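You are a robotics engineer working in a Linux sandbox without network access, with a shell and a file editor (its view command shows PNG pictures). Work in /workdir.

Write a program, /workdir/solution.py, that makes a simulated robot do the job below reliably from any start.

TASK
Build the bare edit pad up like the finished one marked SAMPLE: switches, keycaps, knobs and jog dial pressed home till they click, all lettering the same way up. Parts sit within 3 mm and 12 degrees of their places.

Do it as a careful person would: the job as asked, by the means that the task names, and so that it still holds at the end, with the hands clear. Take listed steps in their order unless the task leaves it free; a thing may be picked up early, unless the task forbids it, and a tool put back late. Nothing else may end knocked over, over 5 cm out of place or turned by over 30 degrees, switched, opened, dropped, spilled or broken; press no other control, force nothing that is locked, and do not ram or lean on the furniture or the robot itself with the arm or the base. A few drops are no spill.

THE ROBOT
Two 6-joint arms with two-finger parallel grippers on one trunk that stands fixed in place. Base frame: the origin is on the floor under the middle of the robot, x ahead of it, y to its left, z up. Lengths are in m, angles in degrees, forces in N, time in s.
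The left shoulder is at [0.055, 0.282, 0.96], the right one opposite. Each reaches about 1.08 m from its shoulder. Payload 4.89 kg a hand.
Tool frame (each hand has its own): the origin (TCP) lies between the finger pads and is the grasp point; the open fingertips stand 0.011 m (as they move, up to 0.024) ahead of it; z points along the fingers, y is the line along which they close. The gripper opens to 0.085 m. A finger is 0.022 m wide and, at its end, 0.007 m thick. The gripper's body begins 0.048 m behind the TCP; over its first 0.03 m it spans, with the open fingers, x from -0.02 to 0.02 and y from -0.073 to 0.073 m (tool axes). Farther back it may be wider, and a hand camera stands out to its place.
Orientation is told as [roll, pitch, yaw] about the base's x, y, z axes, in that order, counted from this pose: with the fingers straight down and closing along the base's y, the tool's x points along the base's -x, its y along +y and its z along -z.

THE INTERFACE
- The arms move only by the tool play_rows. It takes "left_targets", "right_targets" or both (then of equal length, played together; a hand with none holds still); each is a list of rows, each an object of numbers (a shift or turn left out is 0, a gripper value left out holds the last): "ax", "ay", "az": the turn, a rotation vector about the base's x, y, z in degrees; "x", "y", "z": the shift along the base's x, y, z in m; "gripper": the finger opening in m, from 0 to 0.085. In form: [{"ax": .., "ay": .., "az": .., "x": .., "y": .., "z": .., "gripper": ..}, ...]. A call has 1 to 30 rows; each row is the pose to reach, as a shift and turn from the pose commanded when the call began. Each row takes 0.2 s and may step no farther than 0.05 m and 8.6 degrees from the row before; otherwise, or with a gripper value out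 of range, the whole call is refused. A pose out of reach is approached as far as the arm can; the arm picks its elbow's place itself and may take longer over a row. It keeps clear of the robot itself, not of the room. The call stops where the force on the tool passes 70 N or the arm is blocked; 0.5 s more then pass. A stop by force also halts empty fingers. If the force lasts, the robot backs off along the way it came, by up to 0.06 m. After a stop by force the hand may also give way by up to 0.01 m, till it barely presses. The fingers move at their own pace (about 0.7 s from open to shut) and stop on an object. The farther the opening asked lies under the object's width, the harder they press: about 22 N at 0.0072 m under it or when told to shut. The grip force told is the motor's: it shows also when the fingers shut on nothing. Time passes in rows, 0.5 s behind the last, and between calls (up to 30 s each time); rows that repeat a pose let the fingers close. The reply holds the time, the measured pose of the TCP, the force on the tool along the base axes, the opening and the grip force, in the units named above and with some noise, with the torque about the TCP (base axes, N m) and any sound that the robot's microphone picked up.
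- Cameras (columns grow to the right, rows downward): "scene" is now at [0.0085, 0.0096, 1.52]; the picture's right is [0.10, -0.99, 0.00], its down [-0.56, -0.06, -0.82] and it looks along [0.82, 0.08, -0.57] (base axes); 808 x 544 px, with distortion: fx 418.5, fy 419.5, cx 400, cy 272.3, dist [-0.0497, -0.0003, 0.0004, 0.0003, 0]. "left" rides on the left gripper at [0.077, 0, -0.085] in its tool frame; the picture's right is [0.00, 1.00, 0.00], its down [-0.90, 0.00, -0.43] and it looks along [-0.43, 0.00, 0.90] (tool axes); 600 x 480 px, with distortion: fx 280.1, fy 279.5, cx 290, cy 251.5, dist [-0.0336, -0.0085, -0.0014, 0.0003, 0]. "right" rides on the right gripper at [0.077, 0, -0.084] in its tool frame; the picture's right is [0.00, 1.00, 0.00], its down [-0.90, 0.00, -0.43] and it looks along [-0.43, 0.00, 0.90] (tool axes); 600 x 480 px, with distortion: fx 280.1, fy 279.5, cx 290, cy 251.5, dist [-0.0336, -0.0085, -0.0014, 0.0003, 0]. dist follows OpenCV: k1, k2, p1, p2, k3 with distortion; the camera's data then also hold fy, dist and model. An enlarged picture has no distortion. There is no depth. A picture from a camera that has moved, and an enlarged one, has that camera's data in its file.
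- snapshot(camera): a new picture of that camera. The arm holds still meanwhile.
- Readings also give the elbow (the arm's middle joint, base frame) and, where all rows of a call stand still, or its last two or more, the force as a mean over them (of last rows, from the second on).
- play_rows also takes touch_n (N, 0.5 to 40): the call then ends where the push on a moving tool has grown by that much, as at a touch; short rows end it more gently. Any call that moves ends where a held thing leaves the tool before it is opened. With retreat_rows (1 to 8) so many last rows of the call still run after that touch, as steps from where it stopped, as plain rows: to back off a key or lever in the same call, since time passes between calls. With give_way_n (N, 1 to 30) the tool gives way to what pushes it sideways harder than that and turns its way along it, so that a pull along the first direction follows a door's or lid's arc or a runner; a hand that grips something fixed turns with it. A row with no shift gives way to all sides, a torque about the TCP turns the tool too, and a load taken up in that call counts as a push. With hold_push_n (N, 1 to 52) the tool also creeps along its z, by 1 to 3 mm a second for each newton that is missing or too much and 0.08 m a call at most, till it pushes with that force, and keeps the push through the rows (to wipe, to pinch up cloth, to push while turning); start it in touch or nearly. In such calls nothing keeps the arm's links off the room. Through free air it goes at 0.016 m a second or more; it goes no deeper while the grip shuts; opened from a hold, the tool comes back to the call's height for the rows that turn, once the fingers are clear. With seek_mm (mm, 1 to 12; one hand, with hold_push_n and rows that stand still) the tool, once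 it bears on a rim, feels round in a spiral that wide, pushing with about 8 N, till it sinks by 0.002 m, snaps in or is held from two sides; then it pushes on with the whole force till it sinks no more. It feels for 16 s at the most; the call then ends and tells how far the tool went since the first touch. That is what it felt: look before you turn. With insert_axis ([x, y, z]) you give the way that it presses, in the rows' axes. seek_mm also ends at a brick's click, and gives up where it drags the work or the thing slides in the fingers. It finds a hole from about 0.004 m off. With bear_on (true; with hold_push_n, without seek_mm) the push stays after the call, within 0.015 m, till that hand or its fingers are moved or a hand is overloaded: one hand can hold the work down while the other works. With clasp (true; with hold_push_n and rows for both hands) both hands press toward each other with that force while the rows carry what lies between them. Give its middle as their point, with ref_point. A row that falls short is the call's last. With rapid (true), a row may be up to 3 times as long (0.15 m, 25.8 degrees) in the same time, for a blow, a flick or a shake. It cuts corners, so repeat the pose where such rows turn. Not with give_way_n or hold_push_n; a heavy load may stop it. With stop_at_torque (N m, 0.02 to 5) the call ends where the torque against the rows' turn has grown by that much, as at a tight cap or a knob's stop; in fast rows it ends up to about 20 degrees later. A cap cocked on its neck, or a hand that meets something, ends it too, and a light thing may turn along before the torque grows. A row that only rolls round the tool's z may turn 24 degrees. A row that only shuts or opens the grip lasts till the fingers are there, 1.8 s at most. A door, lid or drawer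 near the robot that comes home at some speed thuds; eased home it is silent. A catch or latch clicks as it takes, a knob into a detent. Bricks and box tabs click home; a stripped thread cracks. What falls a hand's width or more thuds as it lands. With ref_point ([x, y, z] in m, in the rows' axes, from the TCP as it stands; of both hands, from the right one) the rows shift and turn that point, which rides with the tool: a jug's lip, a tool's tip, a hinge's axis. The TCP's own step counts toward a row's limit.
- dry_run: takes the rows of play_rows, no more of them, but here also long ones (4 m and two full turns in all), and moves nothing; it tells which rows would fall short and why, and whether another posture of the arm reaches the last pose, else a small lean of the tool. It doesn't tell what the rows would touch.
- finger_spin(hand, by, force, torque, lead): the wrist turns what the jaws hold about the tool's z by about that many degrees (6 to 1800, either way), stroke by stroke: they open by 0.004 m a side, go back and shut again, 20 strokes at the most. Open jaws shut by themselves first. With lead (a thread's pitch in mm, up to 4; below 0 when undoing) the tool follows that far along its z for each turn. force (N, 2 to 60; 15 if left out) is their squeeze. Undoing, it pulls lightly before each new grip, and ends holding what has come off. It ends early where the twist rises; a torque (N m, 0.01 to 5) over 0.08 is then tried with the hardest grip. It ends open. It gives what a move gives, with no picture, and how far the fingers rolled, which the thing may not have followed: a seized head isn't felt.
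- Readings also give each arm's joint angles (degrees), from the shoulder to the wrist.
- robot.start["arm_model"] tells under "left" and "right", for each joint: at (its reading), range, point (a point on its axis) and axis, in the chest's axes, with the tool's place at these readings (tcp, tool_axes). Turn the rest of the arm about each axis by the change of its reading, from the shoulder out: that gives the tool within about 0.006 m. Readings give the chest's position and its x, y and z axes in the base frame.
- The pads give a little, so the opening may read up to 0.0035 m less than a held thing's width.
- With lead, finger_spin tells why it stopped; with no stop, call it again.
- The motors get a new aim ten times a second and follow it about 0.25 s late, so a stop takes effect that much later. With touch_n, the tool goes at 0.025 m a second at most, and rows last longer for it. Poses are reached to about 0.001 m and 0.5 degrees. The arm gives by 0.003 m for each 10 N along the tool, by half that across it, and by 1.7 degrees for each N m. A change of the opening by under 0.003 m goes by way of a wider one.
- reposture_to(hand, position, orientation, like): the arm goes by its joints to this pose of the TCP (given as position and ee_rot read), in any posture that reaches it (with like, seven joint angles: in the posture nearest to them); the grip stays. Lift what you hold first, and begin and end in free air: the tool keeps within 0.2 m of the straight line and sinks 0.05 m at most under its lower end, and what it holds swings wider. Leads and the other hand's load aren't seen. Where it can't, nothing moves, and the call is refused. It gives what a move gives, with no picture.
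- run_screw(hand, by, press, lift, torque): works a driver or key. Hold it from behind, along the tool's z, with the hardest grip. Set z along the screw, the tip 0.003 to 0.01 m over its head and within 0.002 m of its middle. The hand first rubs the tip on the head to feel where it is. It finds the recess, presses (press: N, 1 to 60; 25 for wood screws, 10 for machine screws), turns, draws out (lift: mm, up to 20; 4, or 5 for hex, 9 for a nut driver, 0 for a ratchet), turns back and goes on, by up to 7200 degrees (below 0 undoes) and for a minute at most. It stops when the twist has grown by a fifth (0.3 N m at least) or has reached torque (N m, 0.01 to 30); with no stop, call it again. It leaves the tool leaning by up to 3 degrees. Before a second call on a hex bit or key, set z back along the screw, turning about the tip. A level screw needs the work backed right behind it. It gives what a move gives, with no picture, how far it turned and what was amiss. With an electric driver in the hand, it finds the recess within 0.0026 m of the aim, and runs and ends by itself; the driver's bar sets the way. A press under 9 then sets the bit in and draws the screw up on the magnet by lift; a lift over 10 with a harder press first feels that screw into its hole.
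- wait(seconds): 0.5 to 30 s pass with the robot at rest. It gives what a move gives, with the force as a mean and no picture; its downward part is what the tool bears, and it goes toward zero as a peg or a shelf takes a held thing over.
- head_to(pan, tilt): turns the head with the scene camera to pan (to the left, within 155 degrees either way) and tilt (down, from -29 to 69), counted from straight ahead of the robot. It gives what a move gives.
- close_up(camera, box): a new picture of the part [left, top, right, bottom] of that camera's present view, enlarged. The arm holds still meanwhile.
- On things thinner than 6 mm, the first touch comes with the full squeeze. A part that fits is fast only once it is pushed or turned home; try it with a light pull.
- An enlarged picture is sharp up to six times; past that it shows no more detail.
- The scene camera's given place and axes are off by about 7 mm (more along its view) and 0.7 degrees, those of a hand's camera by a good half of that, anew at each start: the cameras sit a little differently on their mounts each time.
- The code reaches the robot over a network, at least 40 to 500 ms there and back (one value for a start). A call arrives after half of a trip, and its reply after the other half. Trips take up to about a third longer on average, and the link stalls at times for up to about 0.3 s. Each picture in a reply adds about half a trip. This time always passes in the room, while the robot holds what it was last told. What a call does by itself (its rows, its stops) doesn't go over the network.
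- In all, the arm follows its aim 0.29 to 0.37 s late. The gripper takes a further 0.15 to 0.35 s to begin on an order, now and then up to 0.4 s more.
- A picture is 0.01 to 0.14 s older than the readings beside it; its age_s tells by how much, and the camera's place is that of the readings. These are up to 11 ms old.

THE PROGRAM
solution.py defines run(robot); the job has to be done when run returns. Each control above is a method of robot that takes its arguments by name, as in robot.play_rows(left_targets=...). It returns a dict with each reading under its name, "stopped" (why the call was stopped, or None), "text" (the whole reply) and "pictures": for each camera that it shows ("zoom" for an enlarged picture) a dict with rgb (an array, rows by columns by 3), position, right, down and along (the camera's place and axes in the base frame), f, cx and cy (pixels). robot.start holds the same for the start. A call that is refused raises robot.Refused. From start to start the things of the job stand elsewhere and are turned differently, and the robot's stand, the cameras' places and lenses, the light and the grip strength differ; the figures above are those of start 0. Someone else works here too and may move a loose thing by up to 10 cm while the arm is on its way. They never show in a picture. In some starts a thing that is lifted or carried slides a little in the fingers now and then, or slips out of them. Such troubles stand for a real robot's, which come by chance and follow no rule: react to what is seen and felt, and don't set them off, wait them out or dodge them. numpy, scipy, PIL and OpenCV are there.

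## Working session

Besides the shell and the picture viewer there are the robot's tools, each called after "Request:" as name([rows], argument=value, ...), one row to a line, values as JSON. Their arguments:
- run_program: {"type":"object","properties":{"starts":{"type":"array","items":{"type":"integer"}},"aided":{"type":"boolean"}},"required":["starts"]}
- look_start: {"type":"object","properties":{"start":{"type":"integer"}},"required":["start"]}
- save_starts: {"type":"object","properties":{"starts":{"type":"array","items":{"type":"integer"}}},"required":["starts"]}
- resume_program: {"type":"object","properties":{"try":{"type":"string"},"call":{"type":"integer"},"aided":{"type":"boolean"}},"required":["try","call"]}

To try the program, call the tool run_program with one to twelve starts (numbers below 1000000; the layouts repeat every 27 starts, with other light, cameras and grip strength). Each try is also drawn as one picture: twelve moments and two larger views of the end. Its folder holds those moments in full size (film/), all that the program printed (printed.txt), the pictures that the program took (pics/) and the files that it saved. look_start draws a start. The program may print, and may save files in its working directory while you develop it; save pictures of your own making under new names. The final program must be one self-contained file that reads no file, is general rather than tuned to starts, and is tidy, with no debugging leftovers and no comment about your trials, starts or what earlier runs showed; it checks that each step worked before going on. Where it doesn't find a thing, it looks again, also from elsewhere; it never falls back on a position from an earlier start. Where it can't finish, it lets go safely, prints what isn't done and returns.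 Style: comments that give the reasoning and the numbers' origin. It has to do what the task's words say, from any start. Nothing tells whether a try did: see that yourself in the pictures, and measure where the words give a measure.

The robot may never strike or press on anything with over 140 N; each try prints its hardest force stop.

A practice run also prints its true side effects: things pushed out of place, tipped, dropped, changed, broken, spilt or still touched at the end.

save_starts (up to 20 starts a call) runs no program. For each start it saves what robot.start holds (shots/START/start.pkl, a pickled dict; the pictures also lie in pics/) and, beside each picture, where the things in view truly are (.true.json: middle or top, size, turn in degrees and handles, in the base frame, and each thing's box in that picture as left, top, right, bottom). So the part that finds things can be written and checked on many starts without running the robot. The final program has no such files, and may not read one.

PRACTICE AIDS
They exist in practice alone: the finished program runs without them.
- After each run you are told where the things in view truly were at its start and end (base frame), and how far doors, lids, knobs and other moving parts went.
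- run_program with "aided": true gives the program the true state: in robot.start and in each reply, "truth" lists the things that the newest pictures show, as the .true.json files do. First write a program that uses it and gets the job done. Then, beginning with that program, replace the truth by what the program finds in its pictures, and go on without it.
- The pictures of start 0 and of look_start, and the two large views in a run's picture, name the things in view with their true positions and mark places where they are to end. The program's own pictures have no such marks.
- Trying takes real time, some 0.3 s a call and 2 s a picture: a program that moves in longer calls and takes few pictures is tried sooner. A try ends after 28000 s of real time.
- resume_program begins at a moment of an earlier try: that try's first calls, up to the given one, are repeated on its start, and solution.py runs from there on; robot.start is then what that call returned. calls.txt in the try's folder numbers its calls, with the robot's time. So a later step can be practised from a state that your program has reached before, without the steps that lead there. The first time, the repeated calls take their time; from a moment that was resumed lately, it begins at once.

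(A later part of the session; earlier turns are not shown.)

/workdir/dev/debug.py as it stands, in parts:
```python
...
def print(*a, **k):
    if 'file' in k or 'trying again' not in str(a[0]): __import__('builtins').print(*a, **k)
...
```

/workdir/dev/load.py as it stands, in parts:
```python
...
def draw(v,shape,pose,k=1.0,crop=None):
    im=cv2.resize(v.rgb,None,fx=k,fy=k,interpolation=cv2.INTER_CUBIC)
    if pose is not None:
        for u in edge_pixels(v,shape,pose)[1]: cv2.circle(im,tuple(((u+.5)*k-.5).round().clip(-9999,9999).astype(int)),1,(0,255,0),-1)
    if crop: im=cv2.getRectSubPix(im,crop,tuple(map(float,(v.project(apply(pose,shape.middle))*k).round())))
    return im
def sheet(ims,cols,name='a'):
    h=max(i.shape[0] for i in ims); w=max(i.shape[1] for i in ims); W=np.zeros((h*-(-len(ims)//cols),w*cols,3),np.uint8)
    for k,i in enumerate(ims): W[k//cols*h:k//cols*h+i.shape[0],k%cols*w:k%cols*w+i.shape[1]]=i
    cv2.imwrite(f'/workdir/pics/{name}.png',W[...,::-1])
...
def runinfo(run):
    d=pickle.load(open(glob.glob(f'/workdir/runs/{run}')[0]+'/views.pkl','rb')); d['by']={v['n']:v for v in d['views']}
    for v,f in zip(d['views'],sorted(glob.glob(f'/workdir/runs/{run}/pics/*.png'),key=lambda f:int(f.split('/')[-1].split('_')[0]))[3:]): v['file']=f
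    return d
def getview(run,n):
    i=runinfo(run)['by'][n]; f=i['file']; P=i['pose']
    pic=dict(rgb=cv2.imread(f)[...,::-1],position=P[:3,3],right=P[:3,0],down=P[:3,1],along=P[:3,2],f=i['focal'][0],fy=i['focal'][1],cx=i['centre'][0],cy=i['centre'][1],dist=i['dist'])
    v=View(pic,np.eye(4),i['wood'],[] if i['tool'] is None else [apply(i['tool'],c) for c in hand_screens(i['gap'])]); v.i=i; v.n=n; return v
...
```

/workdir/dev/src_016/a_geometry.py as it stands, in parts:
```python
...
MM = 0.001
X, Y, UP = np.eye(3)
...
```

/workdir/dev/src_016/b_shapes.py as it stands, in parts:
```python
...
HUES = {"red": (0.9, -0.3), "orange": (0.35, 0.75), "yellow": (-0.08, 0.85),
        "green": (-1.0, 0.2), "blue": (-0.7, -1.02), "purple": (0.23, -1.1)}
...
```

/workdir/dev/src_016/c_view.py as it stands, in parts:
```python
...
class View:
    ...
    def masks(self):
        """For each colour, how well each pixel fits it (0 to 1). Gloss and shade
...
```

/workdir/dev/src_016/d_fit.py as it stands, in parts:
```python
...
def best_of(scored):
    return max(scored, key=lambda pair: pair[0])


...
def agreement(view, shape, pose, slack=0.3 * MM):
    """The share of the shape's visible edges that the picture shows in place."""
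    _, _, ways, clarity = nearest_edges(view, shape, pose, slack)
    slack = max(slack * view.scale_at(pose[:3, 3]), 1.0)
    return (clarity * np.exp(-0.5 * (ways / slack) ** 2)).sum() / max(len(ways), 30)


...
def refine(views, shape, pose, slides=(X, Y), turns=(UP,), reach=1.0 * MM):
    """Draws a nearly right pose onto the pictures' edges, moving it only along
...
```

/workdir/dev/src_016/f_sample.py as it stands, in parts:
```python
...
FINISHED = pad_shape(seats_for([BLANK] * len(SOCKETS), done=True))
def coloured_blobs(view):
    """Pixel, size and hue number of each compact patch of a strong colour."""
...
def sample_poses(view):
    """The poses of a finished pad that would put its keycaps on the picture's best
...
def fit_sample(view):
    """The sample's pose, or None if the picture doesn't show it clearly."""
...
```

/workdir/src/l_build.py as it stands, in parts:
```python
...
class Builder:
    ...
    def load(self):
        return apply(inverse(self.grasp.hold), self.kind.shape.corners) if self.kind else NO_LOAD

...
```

```bash
cd /workdir && cat dev/load.py; cat runs/018_start14/log.txt; ls runs/018_start14/pics | head -20; head -20 runs/018_start14/calls.txt | cut -c1-150
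```

```text
import glob,pickle,time,sys,os
for _f in sorted(glob.glob('/workdir/src/*.py')): exec(compile(open(_f).read(),_f,'exec'))
np.set_printoptions(suppress=True,precision=2,linewidth=200,legacy='1.25')
def draw(v,shape,pose,k=1.0,crop=None):
    im=cv2.resize(v.rgb,None,fx=k,fy=k,interpolation=cv2.INTER_CUBIC)
    if pose is not None:
        for u in edge_pixels(v,shape,pose)[1]: cv2.circle(im,tuple(((u+.5)*k-.5).round().clip(-9999,9999).astype(int)),1,(0,255,0),-1)
    if crop: im=cv2.getRectSubPix(im,crop,tuple(map(float,(v.project(apply(pose,shape.middle))*k).round())))
    return im
def sheet(ims,cols,name='a'):
    h=max(i.shape[0] for i in ims); w=max(i.shape[1] for i in ims); W=np.zeros((h*-(-len(ims)//cols),w*cols,3),np.uint8)
    for k,i in enumerate(ims): W[k//cols*h:k//cols*h+i.shape[0],k%cols*w:k%cols*w+i.shape[1]]=i
    cv2.imwrite(f'/workdir/pics/{name}.png',W[...,::-1])
def old_views(f):
    CAL=pickle.load(open('dev/cal.pkl','rb')); L=pickle.load(open(f,'rb')); pad=CAL[f,'pad']@pose_of(-X*.5*MM); V={}
    for side,tag in (('scene','sz'),('left','wide'),('right','wide')):
        vs=[View(l['pic'],CAL.get((f,side),np.eye(4))) for l in L if l['tag']==tag and l['side']==side]
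        if side=='scene':
            p=find_sockets(vs[1])[0]; a=apply(p,SOCKETS.mean(0))-vs[1].eye; b=apply(pad,SOCKETS.mean(0))-vs[1].eye
            for v in vs: v.pose[:3,:3]=turn(np.degrees(np.cross(unit(a),unit(b))))@v.pose[:3,:3]
        else:
            for v in vs: v.unhidden[295:,:200]=0; v.unhidden[295:,385:]=0; v.unhidden[430:]=0
        w=wood_shade(vs[side=='scene'],pad)
        for v in vs: v.wood=w
        V[side]=vs
    return V,pad,L
import re,functools
@functools.lru_cache(None)
def runinfo(run):
    d=pickle.load(open(glob.glob(f'/workdir/runs/{run}')[0]+'/views.pkl','rb')); d['by']={v['n']:v for v in d['views']}
    for v,f in zip(d['views'],sorted(glob.glob(f'/workdir/runs/{run}/pics/*.png'),key=lambda f:int(f.split('/')[-1].split('_')[0]))[3:]): v['file']=f
    return d
def getview(run,n):
    i=runinfo(run)['by'][n]; f=i['file']; P=i['pose']
    pic=dict(rgb=cv2.imread(f)[...,::-1],position=P[:3,3],right=P[:3,0],down=P[:3,1],along=P[:3,2],f=i['focal'][0],fy=i['focal'][1],cx=i['centre'][0],cy=i['centre'][1],dist=i['dist'])
    v=View(pic,np.eye(4),i['wood'],[] if i['tool'] is None else [apply(i['tool'],c) for c in hand_screens(i['gap'])]); v.i=i; v.n=n; return v
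def kind_of(run,name):
    return {'switch':SWITCH,'knob':KNOB,'jog dial':DIAL}.get(name) or keycap(name.split()[0],dict(runinfo(run)['letters'])[name])
def cases(pattern):
    for f in sorted(glob.glob(f'/workdir/runs/{pattern}/log.txt')):
        run=f.split('/')[-2]
        for m in re.finditer(r'locate (.*?) \[(\d+), (\d+)\] ([-\d.]+) \[(.*?)\]',open(f).read()):
            yield run,m[1],(int(m[2]),int(m[3])),float(m[4]),np.array(m[5].split(),float)*MM
def crop(v,p,w=.045,size=200,label=''):
    k=size/(w*v.scale_at(p)); u=v.project(p)
    im=cv2.warpAffine(v.rgb,np.array([[k,0,size/2-k*u[0]],[0,k,size/2-k*u[1]]]),(size,size),flags=cv2.INTER_AREA)
    cv2.putText(im,label,(2,12),0,.42,(0,255,255),1,cv2.LINE_AA); return im
def seats_at(run,v):
    seats=seats_for([kind_of(run,k) for k,_ in runinfo(run)['letters']])
    for s,d in zip(seats,v.i['done']): s.done=d
    return seats
def logtext(run): return open(glob.glob(f'/workdir/runs/{run}/log.txt')[0]).read()
def places(pattern):
    for f in sorted(glob.glob(f'/workdir/runs/{pattern}/log.txt')):
        run=f.split('/')[-2]
        for m in re.finditer(r'PLACE (.*?) \[(\d+), (\d+)\] \[(.*?)\]',open(f).read()):
            yield run,m[1],(int(m[2]),int(m[3])),np.array(m[4].split(),float)*MM
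def all_kinds(run): return [SWITCH]+[kind_of(run,k) for k,_ in runinfo(run)['letters']]+[KNOB,DIAL]
def pmap(f,items):
    import multiprocessing as mp
    cv2.setNumThreads(0)
    with mp.Pool(2) as p: return p.map(f,list(items),1)

def replay(run,upto):
    """desk map as it was after call `upto`"""
    R=runinfo(run); L=logtext(run); sv=[int(m[1]) for m in re.finditer(r'^ *(\d+) +\d+ survey',L,re.M) if int(m[1])<=upto][-1]
    desk=Desk(R['by'][sv]['pad'],R['sample'])
    for n in range(sv-3,sv+1): desk.add(getview(run,n),R['by'][n]['pad'])
    desk.find_edge(); yield sv,desk
    for i in R['views']:
        if sv<i['n']<=upto and i['name']!='scene' and np.any(i['dist']):
            v=getview(run,i['n'])
            if i['kind']: v.hide(apply(i['tool']@inverse(i['hold']),kind_of(run,i['kind']).shape.corners))
            desk.add(v,i['pad']); yield i['n'],desk
def deskpic(desk,label='',k=2):
    im=cv2.applyColorMap(np.uint8(np.sqrt(desk.limits/.15)*255),cv2.COLORMAP_TURBO)[::-1,::-1,::-1].copy(); im[(desk.inland<0)[::-1,::-1]]//=2
    im=cv2.resize(im,None,fx=k,fy=k,interpolation=cv2.INTER_NEAREST); cv2.putText(im,label,(2,14),0,.5,(255,255,255),1); return im
class _R:
    start=pickle.load(open('/workdir/shots/0/start.pkl','rb'))
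def bench_at(run,n):
    b=Bench(_R()); R=runinfo(run); v=getview(run,n); b.pad=v.i['pad']; b.sample=R['sample']; b.seats=seats_at(run,v)
    for _,b.desk in replay(run,n): pass
    sv=[int(m[1]) for m in re.finditer(r'^ *(\d+) +\d+ survey',logtext(run),re.M)][1]
    if run<'017': b.sample=([p for p in (fit_sample(getview(run,k)) for k in range(sv-4,sv+1)) if p is not None]+[b.sample])[0]
    for a in b.arms: a.aim=a.tool=v.i['tool'] if a.side==v.i['name'] else a.parking
    b.arm=[a for a in b.arms if a.side==v.i['name']][0]
    return b
def found_at(run,n):
    m=re.search(r'id (.*?) \[(\d+), %d\] \[(.*?)\]'%n,logtext(run)); k=kind_of(run,m[1]); h=runinfo(run)['desk']
    return k,identify([getview(run,int(m[2])),getview(run,n)],k,[k],np.array(m[3].split(),float)*MM,h,h)[2]
def reliefpic(rel,at,tool=None,gap=0,half=100,k=2,label=''):
    im=cv2.applyColorMap(np.uint8(np.sqrt(rel.heights.clip(0,.15)/.15)*255),cv2.COLORMAP_TURBO)[...,::-1]; c=rel.index(at)
    im=np.pad(im,((half,half),(half,half),(0,0)))[c[0]:c[0]+2*half,c[1]:c[1]+2*half]; im=cv2.resize(im,None,fx=k,fy=k,interpolation=cv2.INTER_NEAREST)
    if tool is not None:
        for pts,w in zip(hand_points(gap),(0,10)):
            p=apply(tool,pts)
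            for q,d in zip((rel.index(p)-c+half)*k,rel.depths(p,w)): cv2.circle(im,(int(q[1]),int(q[0])),1+(w>0),(255,0,255) if d>0 else (255,255,255),-1)
    im=im[::-1,::-1].copy(); cv2.putText(im,label,(2,14),0,.5,(255,255,255),1); return im
def _p(pose): return 'None' if pose is None else '%s yaw %.1f tilt %.1f' % ((pose[:3, 3] / MM).round(1), heading(pose[:3, 0]), tilt_of(pose))
  51    19 MISHAP the sample can't be read
  51    19 END pad [891.6 104.9 821.5] yaw -91.1 tilt 0.0 real 47 cpu 8
000_left.json
000_left.png
000_right.json
000_right.png
000_scene.json
000_scene.png
005_scene.json
005_scene.png
006_zoom.json
006_zoom.png
007_zoom.json
007_zoom.png
009_scene.json
009_scene.png
010_zoom.json
010_zoom.png
011_zoom.json
011_zoom.png
012_zoom.json
012_zoom.png
1 2.3 s play_rows
2 4.8 s play_rows
3 6.0 s head_to
4 6.1 s snapshot
5 6.2 s close_up
6 6.4 s close_up
7 7.6 s head_to
8 7.7 s snapshot
9 7.8 s close_up
10 8.1 s close_up
11 8.4 s close_up
12 9.2 s close_up
13 9.5 s close_up
14 9.7 s close_up
15 10.0 s close_up
16 10.2 s close_up
17 10.4 s close_up
18 10.7 s close_up
19 10.9 s close_up
20 11.2 s close_up
```

```bash
cd /workdir && grep -E "MISHAP|False|push_home|Traceback|FORCED|SEAT|DRAG|DESK|survey" runs/018_start119/log.txt | cut -c1-140 | head -150
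```

```text
  18    10 survey
  54    63 survey
  75   101 FORCED DROP switch [927.8 205.7 838.1]
  75   101 MISHAP the arm didn't arrive: left the tool
  94   119   grasp switch left cost 3.9 DESK tilt 0 slant 25 lean 25 tip [0.7 0.  6.1] stretch 0.778 roll 28 clash 0.0 cpu 0.3
 142   183 SEAT 0 switch True
 150   192   grasp switch left cost 4.2 DESK tilt 0 slant 25 lean 25 tip [-0.  -0.7  6.1] stretch 0.800 roll -42 clash 0.4 cpu 0.2
 188   250 FORCED DROP switch [912.1 152.3 834.6]
 188   250 MISHAP the arm didn't arrive: left the tool
 231   313 MISHAP the hand was stopped on its way down
 269   366 MISHAP the hand was stopped on its way down
 273   372 FORCED DROP switch [865.4 283.4 862.4]
 273   372 MISHAP the arm didn't arrive: left the tool
 313   429 MISHAP the hand was stopped on its way down
 317   434 FORCED DROP switch [823.4 101.9 820.5]
 317   434 MISHAP the arm didn't arrive: left the tool
 350   488 MISHAP the hand was stopped on its way down
 387   543 MISHAP the hand was stopped on its way down
 423   599 MISHAP the hand was stopped on its way down
 436   616   grasp switch left DRAG [ 7.5 13.   0. ] slant 10 lean 97 tip [-9.3 -5.  16.2] stretch 0.781 roll 143 clash 0.0 cpu 0.3
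 452   647   grasp switch left DRAG [ 7.5 13.   0. ] slant 10 lean 100 tip [-9.5  2.5 17.2] stretch 0.782 roll 9 clash 0.0 cpu 0.3
 460   670 SEAT 1 switch False
 491   711 SEAT 2 switch True
 527   758 SEAT 3 switch True
 542   777 MISHAP it is no longer where it was
 573   814 FORCED DROP switch [875.5 176.9 836. ]
 573   814 MISHAP the arm didn't arrive: left the tool
 584   826   grasp switch left cost 4.3 DESK tilt 0 slant 5 lean 20 tip [ 0.  -0.   1.8] stretch 0.767 roll 7 clash 0.0 cpu 0.3
 623   886 FORCED DROP switch [877.3 174.1 834.7]
 623   886 MISHAP the arm didn't arrive: left the tool
 644   920   push_home switch True
 644   920 SEAT 4 switch True
 675   960 SEAT 5 switch True
 687   970   grasp switch left cost 10.2 DESK tilt 100 slant 20 lean 121 tip [ 1.5 -0.   8.5] stretch 0.770 roll 17 clash 0.0 cpu 0.5
 708  1003   grasp switch left cost 6.7 DESK tilt 22 slant 35 lean 55 tip [-0.   0.   5.2] stretch 0.635 roll 46 clash 0.0 cpu 0.5
 760  1084 SEAT 6 switch True
 809  1143 SEAT 7 switch True
 833  1178 FORCED DROP blue keycap [914.4 173.6 846.6]
 833  1178 MISHAP the arm didn't arrive: left the tool
 856  1198   grasp blue keycap left DRAG [ 0. 30.  0.] slant 5 lean 175 tip [-8.2 -5.6 -0.9] stretch 0.781 roll -138 clash 0.0 cpu 0.4
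 874  1227   grasp blue keycap left cost 12.3 DESK tilt 100 slant 25 lean 155 tip [-3.3  0.   5.2] stretch 0.796 roll -113 clash 1.2 cpu 0.3
 887  1253 FORCED DROP blue keycap [908.2 447.7 823.1]
 887  1253 MISHAP the arm didn't arrive: left the tool
 906  1273   grasp blue keycap left cost 6.4 DESK tilt 32 slant 35 lean 57 tip [1.1 0.  2. ] stretch 0.762 roll -85 clash 0.0 cpu 0.2
 920  1295 FORCED DROP blue keycap [858.6 409.1 819.9]
 920  1295 MISHAP the arm didn't arrive: left the tool
 939  1313   grasp blue keycap left cost 6.4 DESK tilt 32 slant 35 lean 57 tip [ 1.1 -0.   2. ] stretch 0.585 roll -0 clash 0.0 cpu 0.1
 980  1384   press blue keycap False end [-0.9 -0.8 -6.9] 
 994  1402   push_home blue keycap False
 994  1402   home blue keycap False 984 q 0.89 [ 0.5 -3.6  0. ] yaw -0.6 tilt 0.0
1012  1427   push_home blue keycap False
1012  1427   home blue keycap False 1004 q 0.83 [ 2.4 -1.2  0. ] yaw -0.5 tilt 0.0
1035  1471   press blue keycap False end [ 2.2  1.6 -7.2] 
1048  1487   push_home blue keycap False
1048  1487   home blue keycap False 1039 q 0.83 [-2.5 -1.5  0. ] yaw 2.0 tilt 0.0
1066  1512   push_home blue keycap False
1066  1512   home blue keycap False 1058 q 0.95 [0.1 2.2 0. ] yaw -0.2 tilt 0.0
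1084  1550   press blue keycap False end [-0.6 -0.2 -6.1] 
1097  1567   push_home blue keycap False
1097  1567   home blue keycap False 1088 q 0.90 [-0.9 -2.8  0. ] yaw 1.0 tilt 0.0
1115  1593   push_home blue keycap False
1115  1593   home blue keycap False 1107 q 0.85 [ 1.7 -0.1  0. ] yaw 0.3 tilt 0.0
1139  1637   press blue keycap False end [-1.  -0.4 -7.2] 
1152  1653   push_home blue keycap False
1152  1653   home blue keycap False 1143 q 0.91 [-0.5 -3.8  0. ] yaw 0.2 tilt 0.0
1170  1679   push_home blue keycap False
1170  1679   home blue keycap False 1162 q 0.85 [ 1.9 -0.7  0. ] yaw 0.0 tilt 0.0
1191  1721   press blue keycap False end [ 2.2  1.4 -6.7] 
1205  1738   push_home blue keycap False
1205  1738   home blue keycap False 1195 q 0.81 [-1.7 -1.2  0. ] yaw 1.3 tilt 0.0
1205  1738 SEAT 8 blue keycap False
1241  1782 SEAT 10 purple keycap True
1278  1827 SEAT 11 white keycap True
1310  1868 SEAT 12 red keycap True
1346  1910 SEAT 13 green keycap True
1385  1959 SEAT 14 black keycap True
1419  2000 SEAT 15 yellow keycap True
1449  2042 SEAT 16 knob True
1490  2100 SEAT 17 knob True
1526  2145 SEAT 18 jog dial True
1541  2165   push_home switch True
1606  2248 MISHAP the hand was stopped on its way down
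1645  2298 SEAT 1 switch True
1676  2358   press blue keycap False end [ 4.  -0.9 -7.2] 
1689  2374   push_home blue keycap False
1689  2374   home blue keycap False 1680 q 0.80 [-2.2  4.8  0. ] yaw -2.7 tilt 0.0
1719  2430   press blue keycap False end [ 0.   0.4 -7.2] 
1732  2446   push_home blue keycap False
1732  2446   home blue keycap False 1723 q 0.55 [-2.8  0.5  0. ] yaw -1.0 tilt 0.0
1750  2473   push_home blue keycap False
1750  2473   home blue keycap False 1742 q 0.87 [-2.5  0.7  0. ] yaw -0.6 tilt 0.0
1776  2518   press blue keycap False end [ 0.8  0.6 -6.4] 
1790  2536   push_home blue keycap False
1790  2536   home blue keycap False 1780 q 0.77 [-3.4  0.9  0. ] yaw -0.2 tilt 0.0
1809  2563   push_home blue keycap False
1809  2563   home blue keycap False 1800 q 0.90 [-2.8  2.   0. ] yaw -0.6 tilt 0.0
1836  2609   press blue keycap False end [-0.5 -2.6 -7.6] 
1853  2630   push_home blue keycap False
1853  2630   home blue keycap False 1840 q 0.66 [-2.7  4.5  0. ] yaw -2.4 tilt 0.0
1886  2688   press blue keycap False end [ 0.5 -0.1 -7.6] 
1900  2706   push_home blue keycap False
1900  2706   home blue keycap False 1890 q 0.80 [-3.   1.3  0. ] yaw 0.6 tilt 0.0
1920  2735   push_home blue keycap False
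1920  2735   home blue keycap False 1910 q 0.87 [-2.2  1.5  0. ] yaw -0.3 tilt 0.0
1942  2777   press blue keycap False end [-0.2 -0.4 -8.3] 
1955  2794   push_home blue keycap False
1955  2794   home blue keycap False 1946 q 0.55 [-1.2  0.3  0. ] yaw -179.7 tilt 0.0
1973  2820   push_home blue keycap False
1973  2820   home blue keycap False 1965 q 0.85 [-2.5  0.6  0. ] yaw -0.9 tilt 0.0
1995  2862   press blue keycap False end [ 1.8 -3.3 -7.6] 
2011  2881   push_home blue keycap False
2011  2881   home blue keycap False 1999 q 0.75 [-2.1  6.1  0. ] yaw -0.2 tilt 0.0
2039  2935   press blue keycap False end [ 1.6 -0.3 -6.6] 
2056  2956   push_home blue keycap False
2056  2956   home blue keycap False 2043 q 0.70 [-2.4  6.8  0. ] yaw -3.0 tilt 0.0
2088  3012   press blue keycap False end [-1.7 -1.3 -6.9] 
2105  3032   push_home blue keycap False
2105  3032   home blue keycap False 2092 q 0.74 [-2.3  4.2  0. ] yaw -2.4 tilt 0.0
2138  3089   press blue keycap False end [-4.9  0.9 -6.3] 
2154  3109   push_home blue keycap False
2154  3109   home blue keycap False 2142 q 0.15 [5.1 0.3 0. ] yaw -174.8 tilt 0.0
2154  3109 SEAT 8 blue keycap False
2166  3120   grasp orange keycap right cost 3.0 DESK tilt 0 slant 0 lean 0 tip [0.  0.  1.5] stretch 0.668 roll -37 clash 0.0 cpu 0.3
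2216  3196 SEAT 9 orange keycap True
2231  3217   push_home switch True
2292  3298   press blue keycap False end [ 0.6  0.2 -7.7] 
2305  3314   push_home blue keycap False
2305  3314   home blue keycap False 2296 q 0.70 [-3.3  0.7  0. ] yaw -0.7 tilt 0.0
2325  3341   push_home blue keycap False
2325  3341   home blue keycap False 2315 q 0.89 [-2.3 -0.9  0. ] yaw -0.4 tilt 0.0
2345  3380   press blue keycap False end [ 0.3 -0.2 -6.6] 
2362  3401   push_home blue keycap False
2362  3401   home blue keycap False 2349 q 0.72 [-2.1  3.5  0. ] yaw 1.4 tilt 0.0
2389  3451   press blue keycap False end [ 0.7  0.4 -6.2] 
2403  3469   push_home blue keycap False
2403  3469   home blue keycap False 2393 q 0.74 [-3.   0.9  0. ] yaw 0.2 tilt 0.0
2423  3496   push_home blue keycap False
2423  3496   home blue keycap False 2413 q 0.88 [-2.1 -1.5  0. ] yaw 0.3 tilt 0.0
2440  3532   press blue keycap False end [ 0.8 -0.3 -7.4] 
2456  3552   push_home blue keycap False
2456  3552   home blue keycap False 2444 q 0.72 [-3.2  5.6  0. ] yaw 0.3 tilt 0.0
2488  3608   press blue keycap False end [ 0.6 -1.  -7.2] 
2504  3628   push_home blue keycap False
2504  3628   home blue keycap False 2492 q 0.74 [-3.4  6.6  0. ] yaw -1.6 tilt 0.0
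2535  3682   press blue keycap False end [-1.5 -2.5 -6.9] 
2551  3703   push_home blue keycap False
2551  3703   home blue keycap False 2539 q 0.71 [-0.7  2.3  0. ] yaw 1.6 tilt 0.0
2582  3758   press blue keycap False end [-0.6  0.1 -7.9] 
2599  3779   push_home blue keycap False
2599  3779   home blue keycap False 2586 q 0.73 [-2.2  4.2  0. ] yaw -3.3 tilt 0.0
```

```bash
cd /workdir && export OMP_NUM_THREADS=1 && sed -n '/^ 188 /,/^ 460 /p' runs/018_start119/log.txt | grep -vE "settle" | cut -c1-170 | head -70; echo ....; sed -n '/^ 623 /,/^ 650 /p' runs/018_start119/log.txt | cut -c1-170 | head -24; echo ...;  sed -n '/^1526 /,/^1545 /p' runs/018_start119/log.txt | cut -c1-170 | head -14
```

```text
 188   250 FORCED DROP switch [912.1 152.3 834.6]
 188   250 MISHAP the arm didn't arrive: left the tool
 194   256       truth key switch [921. 142. 812.] -100.0 90
 199   260   id switch [195, 199] [913.4 175.2 808.6] -> switch q 0.82 [914.9 174.3 799.2] yaw 0.1 tilt 0.0 cpu 5.4
 200   260     pad 200 True 0.84 moved [ 0.5 -0.3  0. ] -0.06 cpu 0.5
 200   260   nothing switch [914.9 151.2 804.6]
 208   273   id switch [204, 208] [913.8 176.9 799.6] -> switch q 0.67 [914.8 173.7 805.1] yaw 0.3 tilt 0.0 cpu 5.5
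 209   273     pad 209 True 0.83 moved [-0.  -0.1  0. ] -0.04 cpu 0.5
 217   287   id switch [213, 217] [940.8 431.6 787.6] -> switch q 0.89 [941.4 432.5 780.2] yaw 0.6 tilt 0.0 cpu 1.4
 217   287   grasp switch left cost 0.5 seat slant 0 lean 0 tip [0.  0.  6.4] stretch 0.777 roll -9 clash 0.0 cpu 0.2
 227   304   picked switch gap 15.9
 230   310       truth key switch [915. 151. 842.] 90.0 0
 230   310     pad 230 True 0.83 moved [-0.3  0.2  0. ] 0.39 cpu 0.7
 231   313    ! play_rows stopped in row 1 (left hand): the force on the tool changed by as much []
 231   313 MISHAP the hand was stopped on its way down
 236   322   set down [812.6  91.9 787.8]
 239   324       truth key switch [813.  91. 788.] 90.0 0
 244   328   id switch [240, 244] [915.5 174.7 793.6] -> switch q 0.81 [914.8 173.5 799.4] yaw 0.3 tilt 2.5 cpu 5.4
 245   328     pad 245 True 0.77 moved [0.2 0.2 0. ] 0.07 cpu 0.5
 245   328   nothing switch [915.5 150.7 804.6]
 253   341   id switch [249, 253] [815.6  91.9 799.6] -> switch q 0.84 [812.7  91.6 780.2] yaw -0.3 tilt 0.0 cpu 1.5
 253   341   grasp switch left cost 0.5 seat slant 0 lean 0 tip [0.  0.  6.4] stretch 0.716 roll 14 clash 0.0 cpu 0.2
 265   359   picked switch gap 15.7
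 268   364       truth key switch [915. 152. 841.] -180.0 0
 268   364     pad 268 True 0.86 moved [-0.3 -0.4  0. ] -0.44 cpu 0.5
 269   366    ! play_rows stopped in row 1 (left hand): the force on the tool changed by as much []
 269   366 MISHAP the hand was stopped on its way down
 273   372 FORCED DROP switch [865.4 283.4 862.4]
 273   372 MISHAP the arm didn't arrive: left the tool
 278   377       truth key switch [878. 245. 801.] -169.0 0
 283   381   id switch [279, 283] [913.5 173.8 805.6] -> switch q 0.83 [914.8 174.2 799.1] yaw 0.1 tilt 0.0 cpu 5.5
 284   381     pad 284 True 0.83 moved [ 0.3 -0.   0. ] -0.02 cpu 0.4
 284   381   nothing switch [915.  151.3 804.6]
 292   394   id switch [288, 292] [874.4 244.4 787.6] -> switch q 0.55 [878.3 244.9 780.2] yaw 9.5 tilt 0.0 cpu 4.3
 292   394   nothing switch [865.4 283.4 869.8]
 300   407   id switch [296, 300] [904.8 403.1 787.6] -> switch q 0.89 [904.4 402.4 780.2] yaw 82.8 tilt 0.0 cpu 1.4
 300   407   grasp switch left cost 0.5 seat slant 0 lean 0 tip [0.  0.  6.4] stretch 0.740 roll 75 clash 0.0 cpu 0.2
 309   420   picked switch gap 15.5
 312   426     pad 312 True 0.86 moved [-0.1  0.1  0. ] 0.04 cpu 0.5
 313   429    ! play_rows stopped in row 1 (left hand): the force on the tool changed by as much []
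 313   429 MISHAP the hand was stopped on its way down
 317   434 FORCED DROP switch [823.4 101.9 820.5]
 317   434 MISHAP the arm didn't arrive: left the tool
 322   440       truth key switch [853. 116. 812.] 178.0 0
 322   440       truth key switch [928. 140. 812.] -100.0 90
 327   443   id switch [323, 327] [913.8 173.2 811.6] -> switch q 0.62 [914.7 176.6 805.4] yaw -89.6 tilt 25.0 cpu 6.8
 327   443   nothing switch [915.3 150.7 804.6]
 335   457   id switch [331, 335] [852.  116.9 814.6] -> switch q 0.85 [852.6 116.  803.8] yaw -2.2 tilt 0.6 cpu 7.9
 336   457     pad 336 True 0.85 moved [0.1 0.3 0. ] 0.06 cpu 0.7
 336   457   grasp switch left cost 0.5 seat slant 1 lean 0 tip [0.  0.  6.4] stretch 0.748 roll 10 clash 0.0 cpu 0.2
 346   481   picked switch gap 15.6
 349   485     pad 349 True 0.83 moved [-0.2 -0.   0. ] 0.14 cpu 0.7
 350   488    ! play_rows stopped in row 1 (left hand): the force on the tool changed by as much []
 350   488 MISHAP the hand was stopped on its way down
 353   494    ! play_rows stopped in row 1 (left hand): the force on the tool changed by as much []
 355   496   set down [806.8  92.9 787.4]
 358   499       truth key switch [807.  93. 788.] 90.0 0
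 358   499       truth key switch [931. 139. 812.] -104.0 90
 363   503   id switch [359, 363] [916.7 175.1 787.6] -> switch q 0.80 [915.  173.7 798.7] yaw 0.4 tilt 1.4 cpu 6.5
 364   503     pad 364 True 0.77 moved [0.5 0.1 0. ] 0.16 cpu 0.7
 364   503   nothing switch [915.2 151.1 804.6]
 372   517   id switch [368, 372] [805.3  92.9 787.6] -> switch q 0.86 [806.4  93.1 780.2] yaw 0.1 tilt 0.0 cpu 1.9
 372   517   grasp switch left cost 0.5 seat slant 0 lean 0 tip [0.  0.  6.4] stretch 0.710 roll 14 clash 0.0 cpu 0.2
 383   535   picked switch gap 15.6
 386   540       truth key switch [916. 151. 841.] -179.0 1
 386   540     pad 386 True 0.89 moved [-0.3 -0.7  0. ] -0.36 cpu 0.6
 387   543    ! play_rows stopped in row 1 (left hand): the force on the tool changed by as much []
 387   543 MISHAP the hand was stopped on its way down
 392   552   set down [907.  408.  788.6]
 395   556       truth key switch [907. 407. 788.] -150.0 0
....
 623   886 FORCED DROP switch [877.3 174.1 834.7]
 623   886 MISHAP the arm didn't arrive: left the tool
 629   893       truth key switch [875. 174. 808.] -90.0 0
 634   898   id switch [630, 634] [874.9 173.8 814.6] -> switch q 0.83 [874.7 174.3 800.6] yaw -0.1 tilt 0.0 cpu 8.1
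 635   898     pad 635 True 0.76 moved [-0.2  0.8  0. ] 0.08 cpu 1.0
 640   913     pad 640 True 0.71 moved [0.  0.1 0. ] -0.13 cpu 0.9
 642   917     settle [-1.   0.   1.2] -> [0.3 0.4 0.3] 1 rot [-0.2  0.1  0.1]
 643   919    ! play_rows stopped in row 9 (left hand): the force on the tool changed by as much ['heard: snap']
 644   920   push_home switch True
 644   920   home switch True 636 q 0.84 [ 0.8 -0.1  0. ] yaw -0.4 tilt 0.0
 644   920 SEAT 4 switch True
 652   927   id switch [648, 652] [963.3 326.6 787.6] -> switch q 0.83 [964.3 327.2 780.2] yaw 17.1 tilt 0.0 cpu 1.8
 652   927   grasp switch left cost 0.3 seat slant 3 lean 3 tip [2. 0. 7.] stretch 0.793 roll 15 clash 0.0 cpu 0.3
 658   939     settle [-0.6  0.3 -1.2] -> [ 0.3 -0.4 -0.1] 2 rot [ 0.   0.2 -0.5]
 660   942     settle [ 0.4 -1.4  1.3] -> [ 0.3 -0.5  0.3] 1 rot [ 0.   0.2 -0.5]
 662   944   picked switch gap 15.7
 665   948       truth key switch [875. 153. 842.] 180.0 0
 665   948     pad 665 True 0.75 moved [ 0.  -0.6  0. ] 0.09 cpu 0.6
 667   952     settle [ 0.8  0.9 -0.5] -> [-0.1 -0.2  0.2] 1 rot [-0.1  0.  -0.3]
 669   953     held switch 669 0.79 0.79 [0. 0. 0.] gap 15.7
 669   953     pad 669 True 0.88 moved [-0.   0.1  0. ] 0.10 cpu 0.1
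 670   954     settle [0.2 0.  0. ] -> [0.2 0.  0. ] 0 rot [-0.2  0.  -0.4]
 671   956    ! play_rows stopped in row 8 (left hand): it sank and bears again, or is held from ['heard: snap']
 671   956   press switch True end [0.2 0.  0.3] : it sank and bears again, or is held from two 
...
1526  2145   home jog dial True 1526 q 0.87 [-0.3 -0.6  0. ] yaw 3.8 tilt 0.0
1526  2145 SEAT 18 jog dial True
1529  2148       truth undo keycap [918. 175. 810.] -91.0 0
1529  2148     pad 1529 True 0.78 moved [-1.   0.1  0. ] -0.21 cpu 1.3
1536  2156     pad 1536 True 0.77 moved [0.2 0.  0. ] 0.01 cpu 1.2
1539  2162     settle [ 1.7 -0.8 -1.5] -> [-0.4  0.1 -0.3] 2 rot [-0.1 -0.2 -0.1]
1540  2164    ! play_rows stopped in row 9 (left hand): the force on the tool changed by as much []
1541  2165   push_home switch True
1541  2165   home switch True 1532 q 0.31 [0.  0.4 0. ] yaw -0.5 tilt 0.0
1544  2168   home purple keycap True 1544 q 0.96 [0.1 0.5 0. ] yaw 0.4 tilt 0.0
1547  2170   home white keycap True 1547 q 0.87 [-0.   0.4  0. ] yaw -0.4 tilt 0.0
1550  2173   home red keycap True 1550 q 1.01 [-0.1  0.3  0. ] yaw -0.3 tilt 0.0
1553  2175   home green keycap True 1553 q 1.02 [-0.2  0.4  0. ] yaw 0.1 tilt 0.0
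1556  2180   home black keycap True 1556 q 0.90 [0.5 0.4 0. ] yaw 0.1 tilt 0.0
```

```bash
cd /workdir && export OMP_NUM_THREADS=1 && rm -f pics/a.png && python - <<'E'
exec(open('dev/load.py').read())
run='018_start14'
ims=[]
for n in [v['n'] for v in runinfo(run)['views']][3:]:
    v=getview(run,n)
    if v.dist.any(): 
        continue
    ps=sample_poses(v); sc=[]
    for pose in ps:
        for reach in (4 * MM, 2 * MM):
            pose = refine([v], FINISHED, pose, (X, Y, UP), (X, Y, UP), reach)
        sc.append((agreement(v,FINISHED,pose),pose))
    print(n,len(coloured_blobs(v)),[round(s,2) for s,_ in sc], fit_sample(v) is not None)
    if sc and len(ims)<4: ims.append(draw(v,FINISHED,best_of(sc)[1]))
if not ims: ims=[getview(run,n).rgb for n in (8,9,10,12)]
sheet(ims,2)
E
```

```text
9 8 [] False
10 11 [0.38, 0.31, 0.37, 0.32] False
11 14 [0.38, 0.3, 0.39, 0.32] False
12 0 [] False
13 3 [] False
14 3 [] False
15 4 [] False
16 0 [] False
17 1 [] False
18 6 [] False
19 10 [0.35, 0.29, 0.37, 0.32] False
20 14 [0.37, 0.31, 0.38, 0.32] False
21 1 [] False
22 3 [] False
25 0 [] False
26 0 [] False
27 0 [] False
28 2 [] False
29 0 [] False
30 1 [] False
31 0 [] False
32 8 [] False
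33 1 [] False
34 1 [] False
35 0 [] False
36 1 [] False
39 1 [] False
40 1 [] False
41 11 [0.38, 0.35, 0.36, 0.32] False
42 9 [0.37, 0.36, 0.37, 0.35] False
43 1 [] False
44 5 [] False
45 1 [] False
46 5 [] False
47 2 [] False
48 5 [] False
49 15 [] False
50 7 [] False
51 11 [] False
```

View /workdir/pics/a.png

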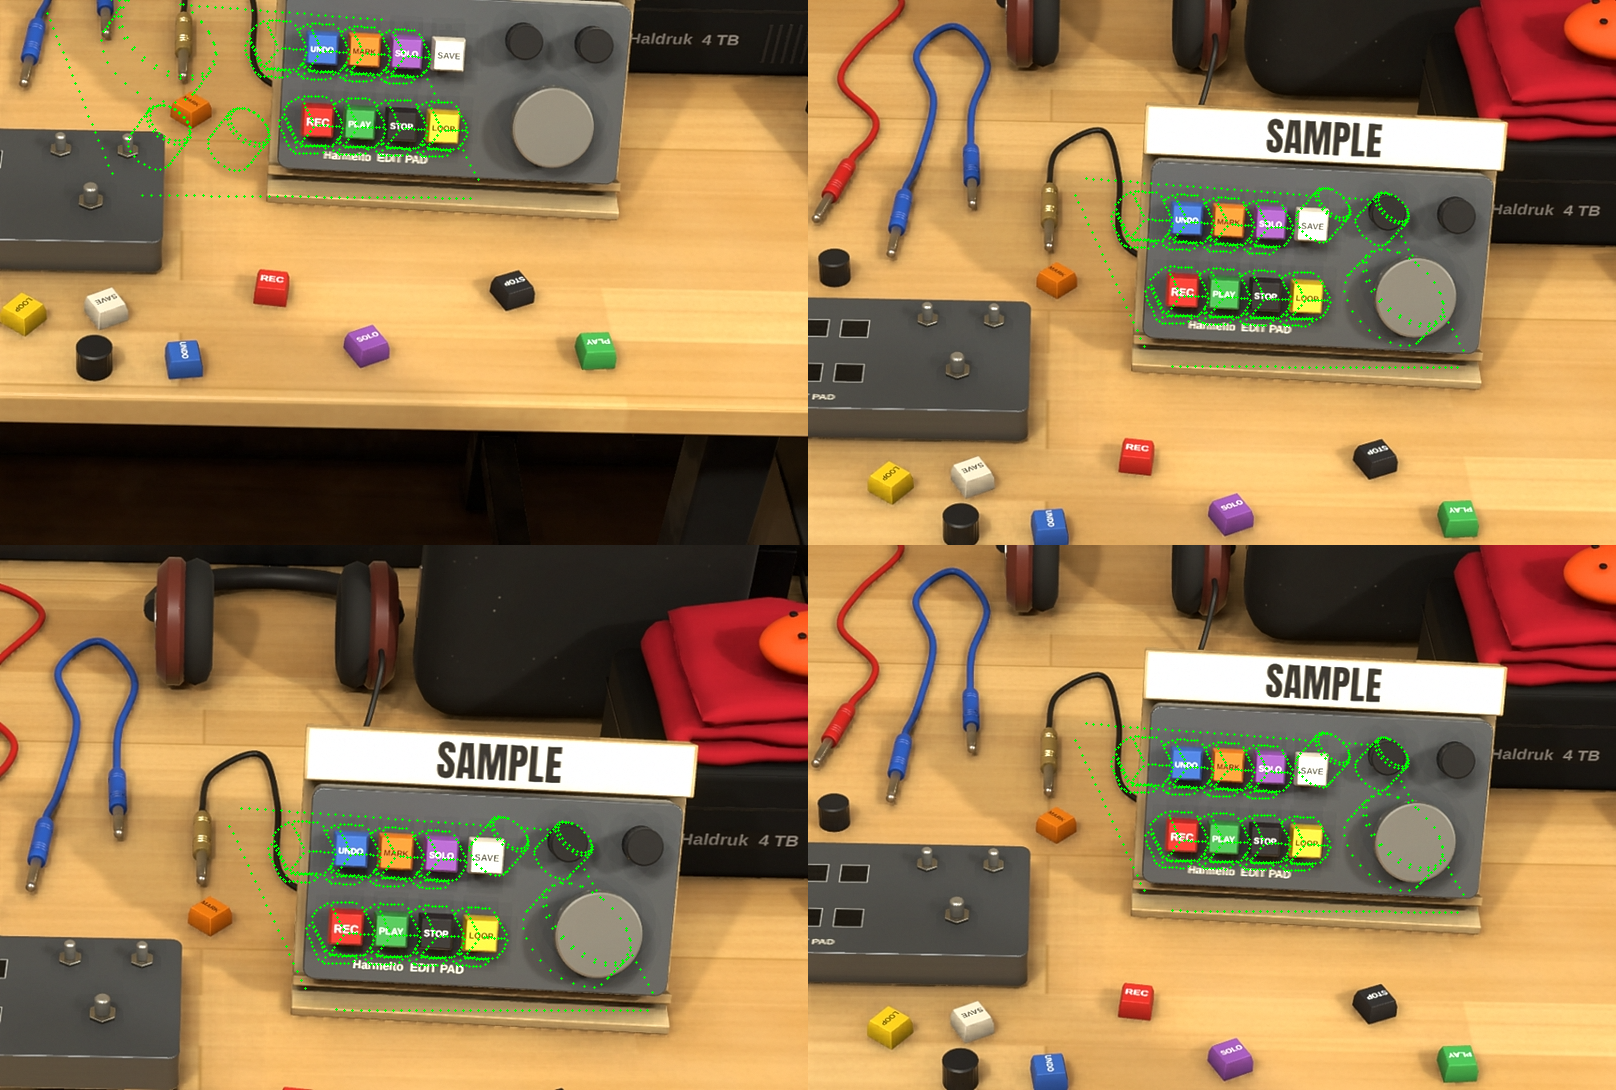

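```bash
cd /workdir && export OMP_NUM_THREADS=1 && rm -f pics/a.png && python - <<'E'
exec(open('dev/load.py').read())
run='018_start14'
v=getview(run,11); print(coloured_blobs(v)); print(v.wood)
im=v.rgb//3
for h,c in zip(HUES,[(255,0,0),(255,128,0),(255,255,0),(0,255,0),(0,0,255),(200,0,255)]): im[v.masks[h]>0]=c
run='018_start119'
ims=[im]+[getview(run,n).rgb for n in (195,199,244,327,1532)]
sheet(ims,3)
E
sed -n '/^ 423 /,/^ 465 /p' runs/018_start119/log.txt | cut -c1-170 | head -34; grep -E "truth key switch" runs/018_start119/log.txt | sed -n '/^ 4[0-9][0-9] /,/^ 9[0-9][0-9] /p' | cut -c1-100 | head -40
```

```text
[[328.46 456.56  32.36   0.  ]
 [374.08 290.04  32.57   0.  ]
 [795.46  34.31  21.49   0.  ]
 [731.58  67.97 141.54   0.  ]
 [248.37 280.01  30.96   1.  ]
 [786.25  28.89  47.38   1.  ]
 [ 82.04 482.32  35.73   2.  ]
 [497.53 296.46  31.7    2.  ]
 [649.92 518.79  34.47   3.  ]
 [415.76 292.13  32.51   3.  ]
 [241.47 527.53  32.59   4.  ]
 [378.53 217.9   32.74   4.  ]
 [422.59 514.12  35.2    5.  ]
 [461.55 222.12  33.7    5.  ]]
[0.25 0.5  5.08]
 423   599    ! play_rows stopped in row 1 (left hand): the force on the tool changed by as much []
 423   599 MISHAP the hand was stopped on its way down
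 426   605    ! play_rows stopped in row 1 (left hand): the force on the tool changed by as much []
 428   607   set down [808.9  92.3 787.6]
 436   616   id switch [432, 436] [936.2 131.1 811.6] -> switch q 0.77 [923.7 140.8 811.2] yaw -18.5 tilt 88.6 cpu 7.6
 436   616   grasp switch left DRAG [ 7.5 13.   0. ] slant 10 lean 97 tip [-9.3 -5.  16.2] stretch 0.781 roll 143 clash 0.0 cpu 0.3
 441   632     settle [-1.6 -1.3 -2.7] -> [ 0.   0.4 -0.6] 1 rot [ 0.2  0.2 -0.3]
 442   633    ! play_rows stopped in row 5 (left hand): the force on the tool changed by as much []
 447   642       truth key switch [939. 151. 812.] -105.0 90
 452   647   id switch [448, 452] [938.3 142.9 820.6] -> switch q 0.80 [931.2 153.4 811.4] yaw -14.5 tilt 90.0 cpu 6.7
 452   647   grasp switch left DRAG [ 7.5 13.   0. ] slant 10 lean 100 tip [-9.5  2.5 17.2] stretch 0.782 roll 9 clash 0.0 cpu 0.3
 457   662     settle [-0.1  3.   1.6] -> [-0.1  0.1 -0.5] 1 rot [ 0.1  0.1 -0.2]
 458   664    ! play_rows stopped in row 5 (left hand): the force on the tool changed by as much []
 460   670 SEAT 1 switch False
 463   674       truth key switch [941. 162. 812.] -104.0 77
 468   680   id switch [464, 468] [856.8 412.1 787.6] -> switch q 0.88 [857.2 412.7 780.2] yaw 59.5 tilt 0.0 cpu 2.0
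 468   680   grasp switch left cost 0.5 seat slant 3 lean 3 tip [-0. -2.  7.] stretch 0.681 roll -40 clash 0.0 cpu 0.3
 473   688     settle [-1.5 -2.1  0. ] -> [ 0.5  0.2 -0.5] 1 rot [0.1 0.1 0.1]
 474   689     settle [ 0.4  0.2 -0.1] -> [ 0.4  0.2 -0.1] 0 rot [0.1 0.1 0.1]
 476   691   picked switch gap 15.5
 479   698       truth key switch [917. 129. 840.] 90.0 0
 479   698     pad 479 True 0.82 moved [-0.7  0.1  0. ] -0.11 cpu 0.6
 482   703     settle [ 0.9  1.5 -1.4] -> [-0.  -0.4 -0.5] 2 rot [ 0.1  0.1 -0. ]
 484   704     held switch 484 0.85 0.85 [0. 0. 0.] gap 15.5
 484   704     pad 484 True 0.88 moved [0.5 0.3 0. ] 0.17 cpu 0.1
 486   706     settle [ 0.2 -0.7  0.3] -> [ 0.3  0.3 -0.2] 1 rot [ 0.   0.1 -0.2]
 487   708    ! play_rows stopped in row 8 (left hand): it sank and bears again, or is held from ['heard: snap']
 487   708   press switch True end [-0.2 -0.3  0.2] : it sank and bears again, or is held from two 
 491   711   home switch True 491 q 0.89 [-0.  -0.1  0. ] yaw -0.5 tilt 0.0
 491   711 SEAT 2 switch True
 494   715       truth key switch [915. 128. 807.] 90.0 0
 495   715   nothing switch [855.3 412.1 788.2]
 503   723   id switch [499, 503] [898.8 466.1 790.6] -> switch q 0.87 [898.7 466.7 780.2] yaw 31.4 tilt 0.0 cpu 1.8
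 503   723   grasp switch left cost 3.3 seat slant 6 lean 6 tip [-2.   0.   7.5] stretch 0.760 roll 18 clash 0.0 cpu 0.3
 422   596       truth key switch [915. 153. 843.] -90.0 0
 447   642       truth key switch [939. 151. 812.] -105.0 90
 463   674       truth key switch [941. 162. 812.] -104.0 77
 479   698       truth key switch [917. 129. 840.] 90.0 0
 494   715       truth key switch [915. 128. 807.] 90.0 0
 515   744       truth key switch [914. 104. 843.] 180.0 2
 530   763       truth key switch [915. 105. 807.] -180.0 0
 546   781       truth key switch [964. 327. 788.] 107.0 0
 579   821       truth key switch [757.  54. 787.] -64.0 0
 602   858       truth key switch [806.  94. 787.] -60.0 0
 602   858       truth key switch [986. 184. 787.] 10.0 141
 629   893       truth key switch [875. 174. 808.] -90.0 0
 665   948       truth key switch [875. 153. 842.] 180.0 0
 678   964       truth key switch [875. 151. 807.] 180.0 0
 727  1042       truth key switch [836. 410. 788.] -120.0 0
 745  1067       truth key switch [877. 130. 841.] -179.0 1
 763  1087       truth key switch [875. 128. 807.] -179.0 0
 797  1129       truth key switch [876. 103. 842.] 0.0 0
 812  1147       truth key switch [875. 105. 807.] 0.0 0
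1614  2259       truth key switch [812. 143. 788.] -180.0 0
1635  2286       truth key switch [913. 152. 843.] -90.0 0
1648  2301       truth key switch [914. 151. 807.] -90.0 0
1648  2301       truth key switch [874. 105. 807.] 0.0 0
1652  2304       truth key switch [874. 151. 807.] 180.0 0
1652  2304       truth key switch [874. 174. 807.] -90.0 0
1652  2304       truth key switch [874. 128. 807.] -180.0 0
1684  2366       truth key switch [913. 151. 807.] -89.0 0
1696  2381       truth key switch [874. 127. 807.] -179.0 0
1727  2438       truth key switch [913. 128. 807.] 90.0 0
1844  2618       truth key switch [909. 149. 807.] -88.0 0
1844  2618       truth key switch [869. 148. 807.] -178.0 0
1844  2618       truth key switch [868. 171. 807.] -88.0 0
1844  2618       truth key switch [910. 126. 807.] 92.0 0
1844  2618       truth key switch [870. 102. 807.] 2.0 0
1856  2634       truth key switch [910. 103. 807.] -178.0 0
1860  2637       truth key switch [870. 125. 807.] -178.0 0
2003  2870       truth key switch [906. 147. 807.] -87.0 0
2003  2870       truth key switch [866. 145. 807.] -177.0 0
2003  2870       truth key switch [864. 168. 807.] -87.0 0
2003  2870       truth key switch [907. 124. 807.] 93.0 0
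```

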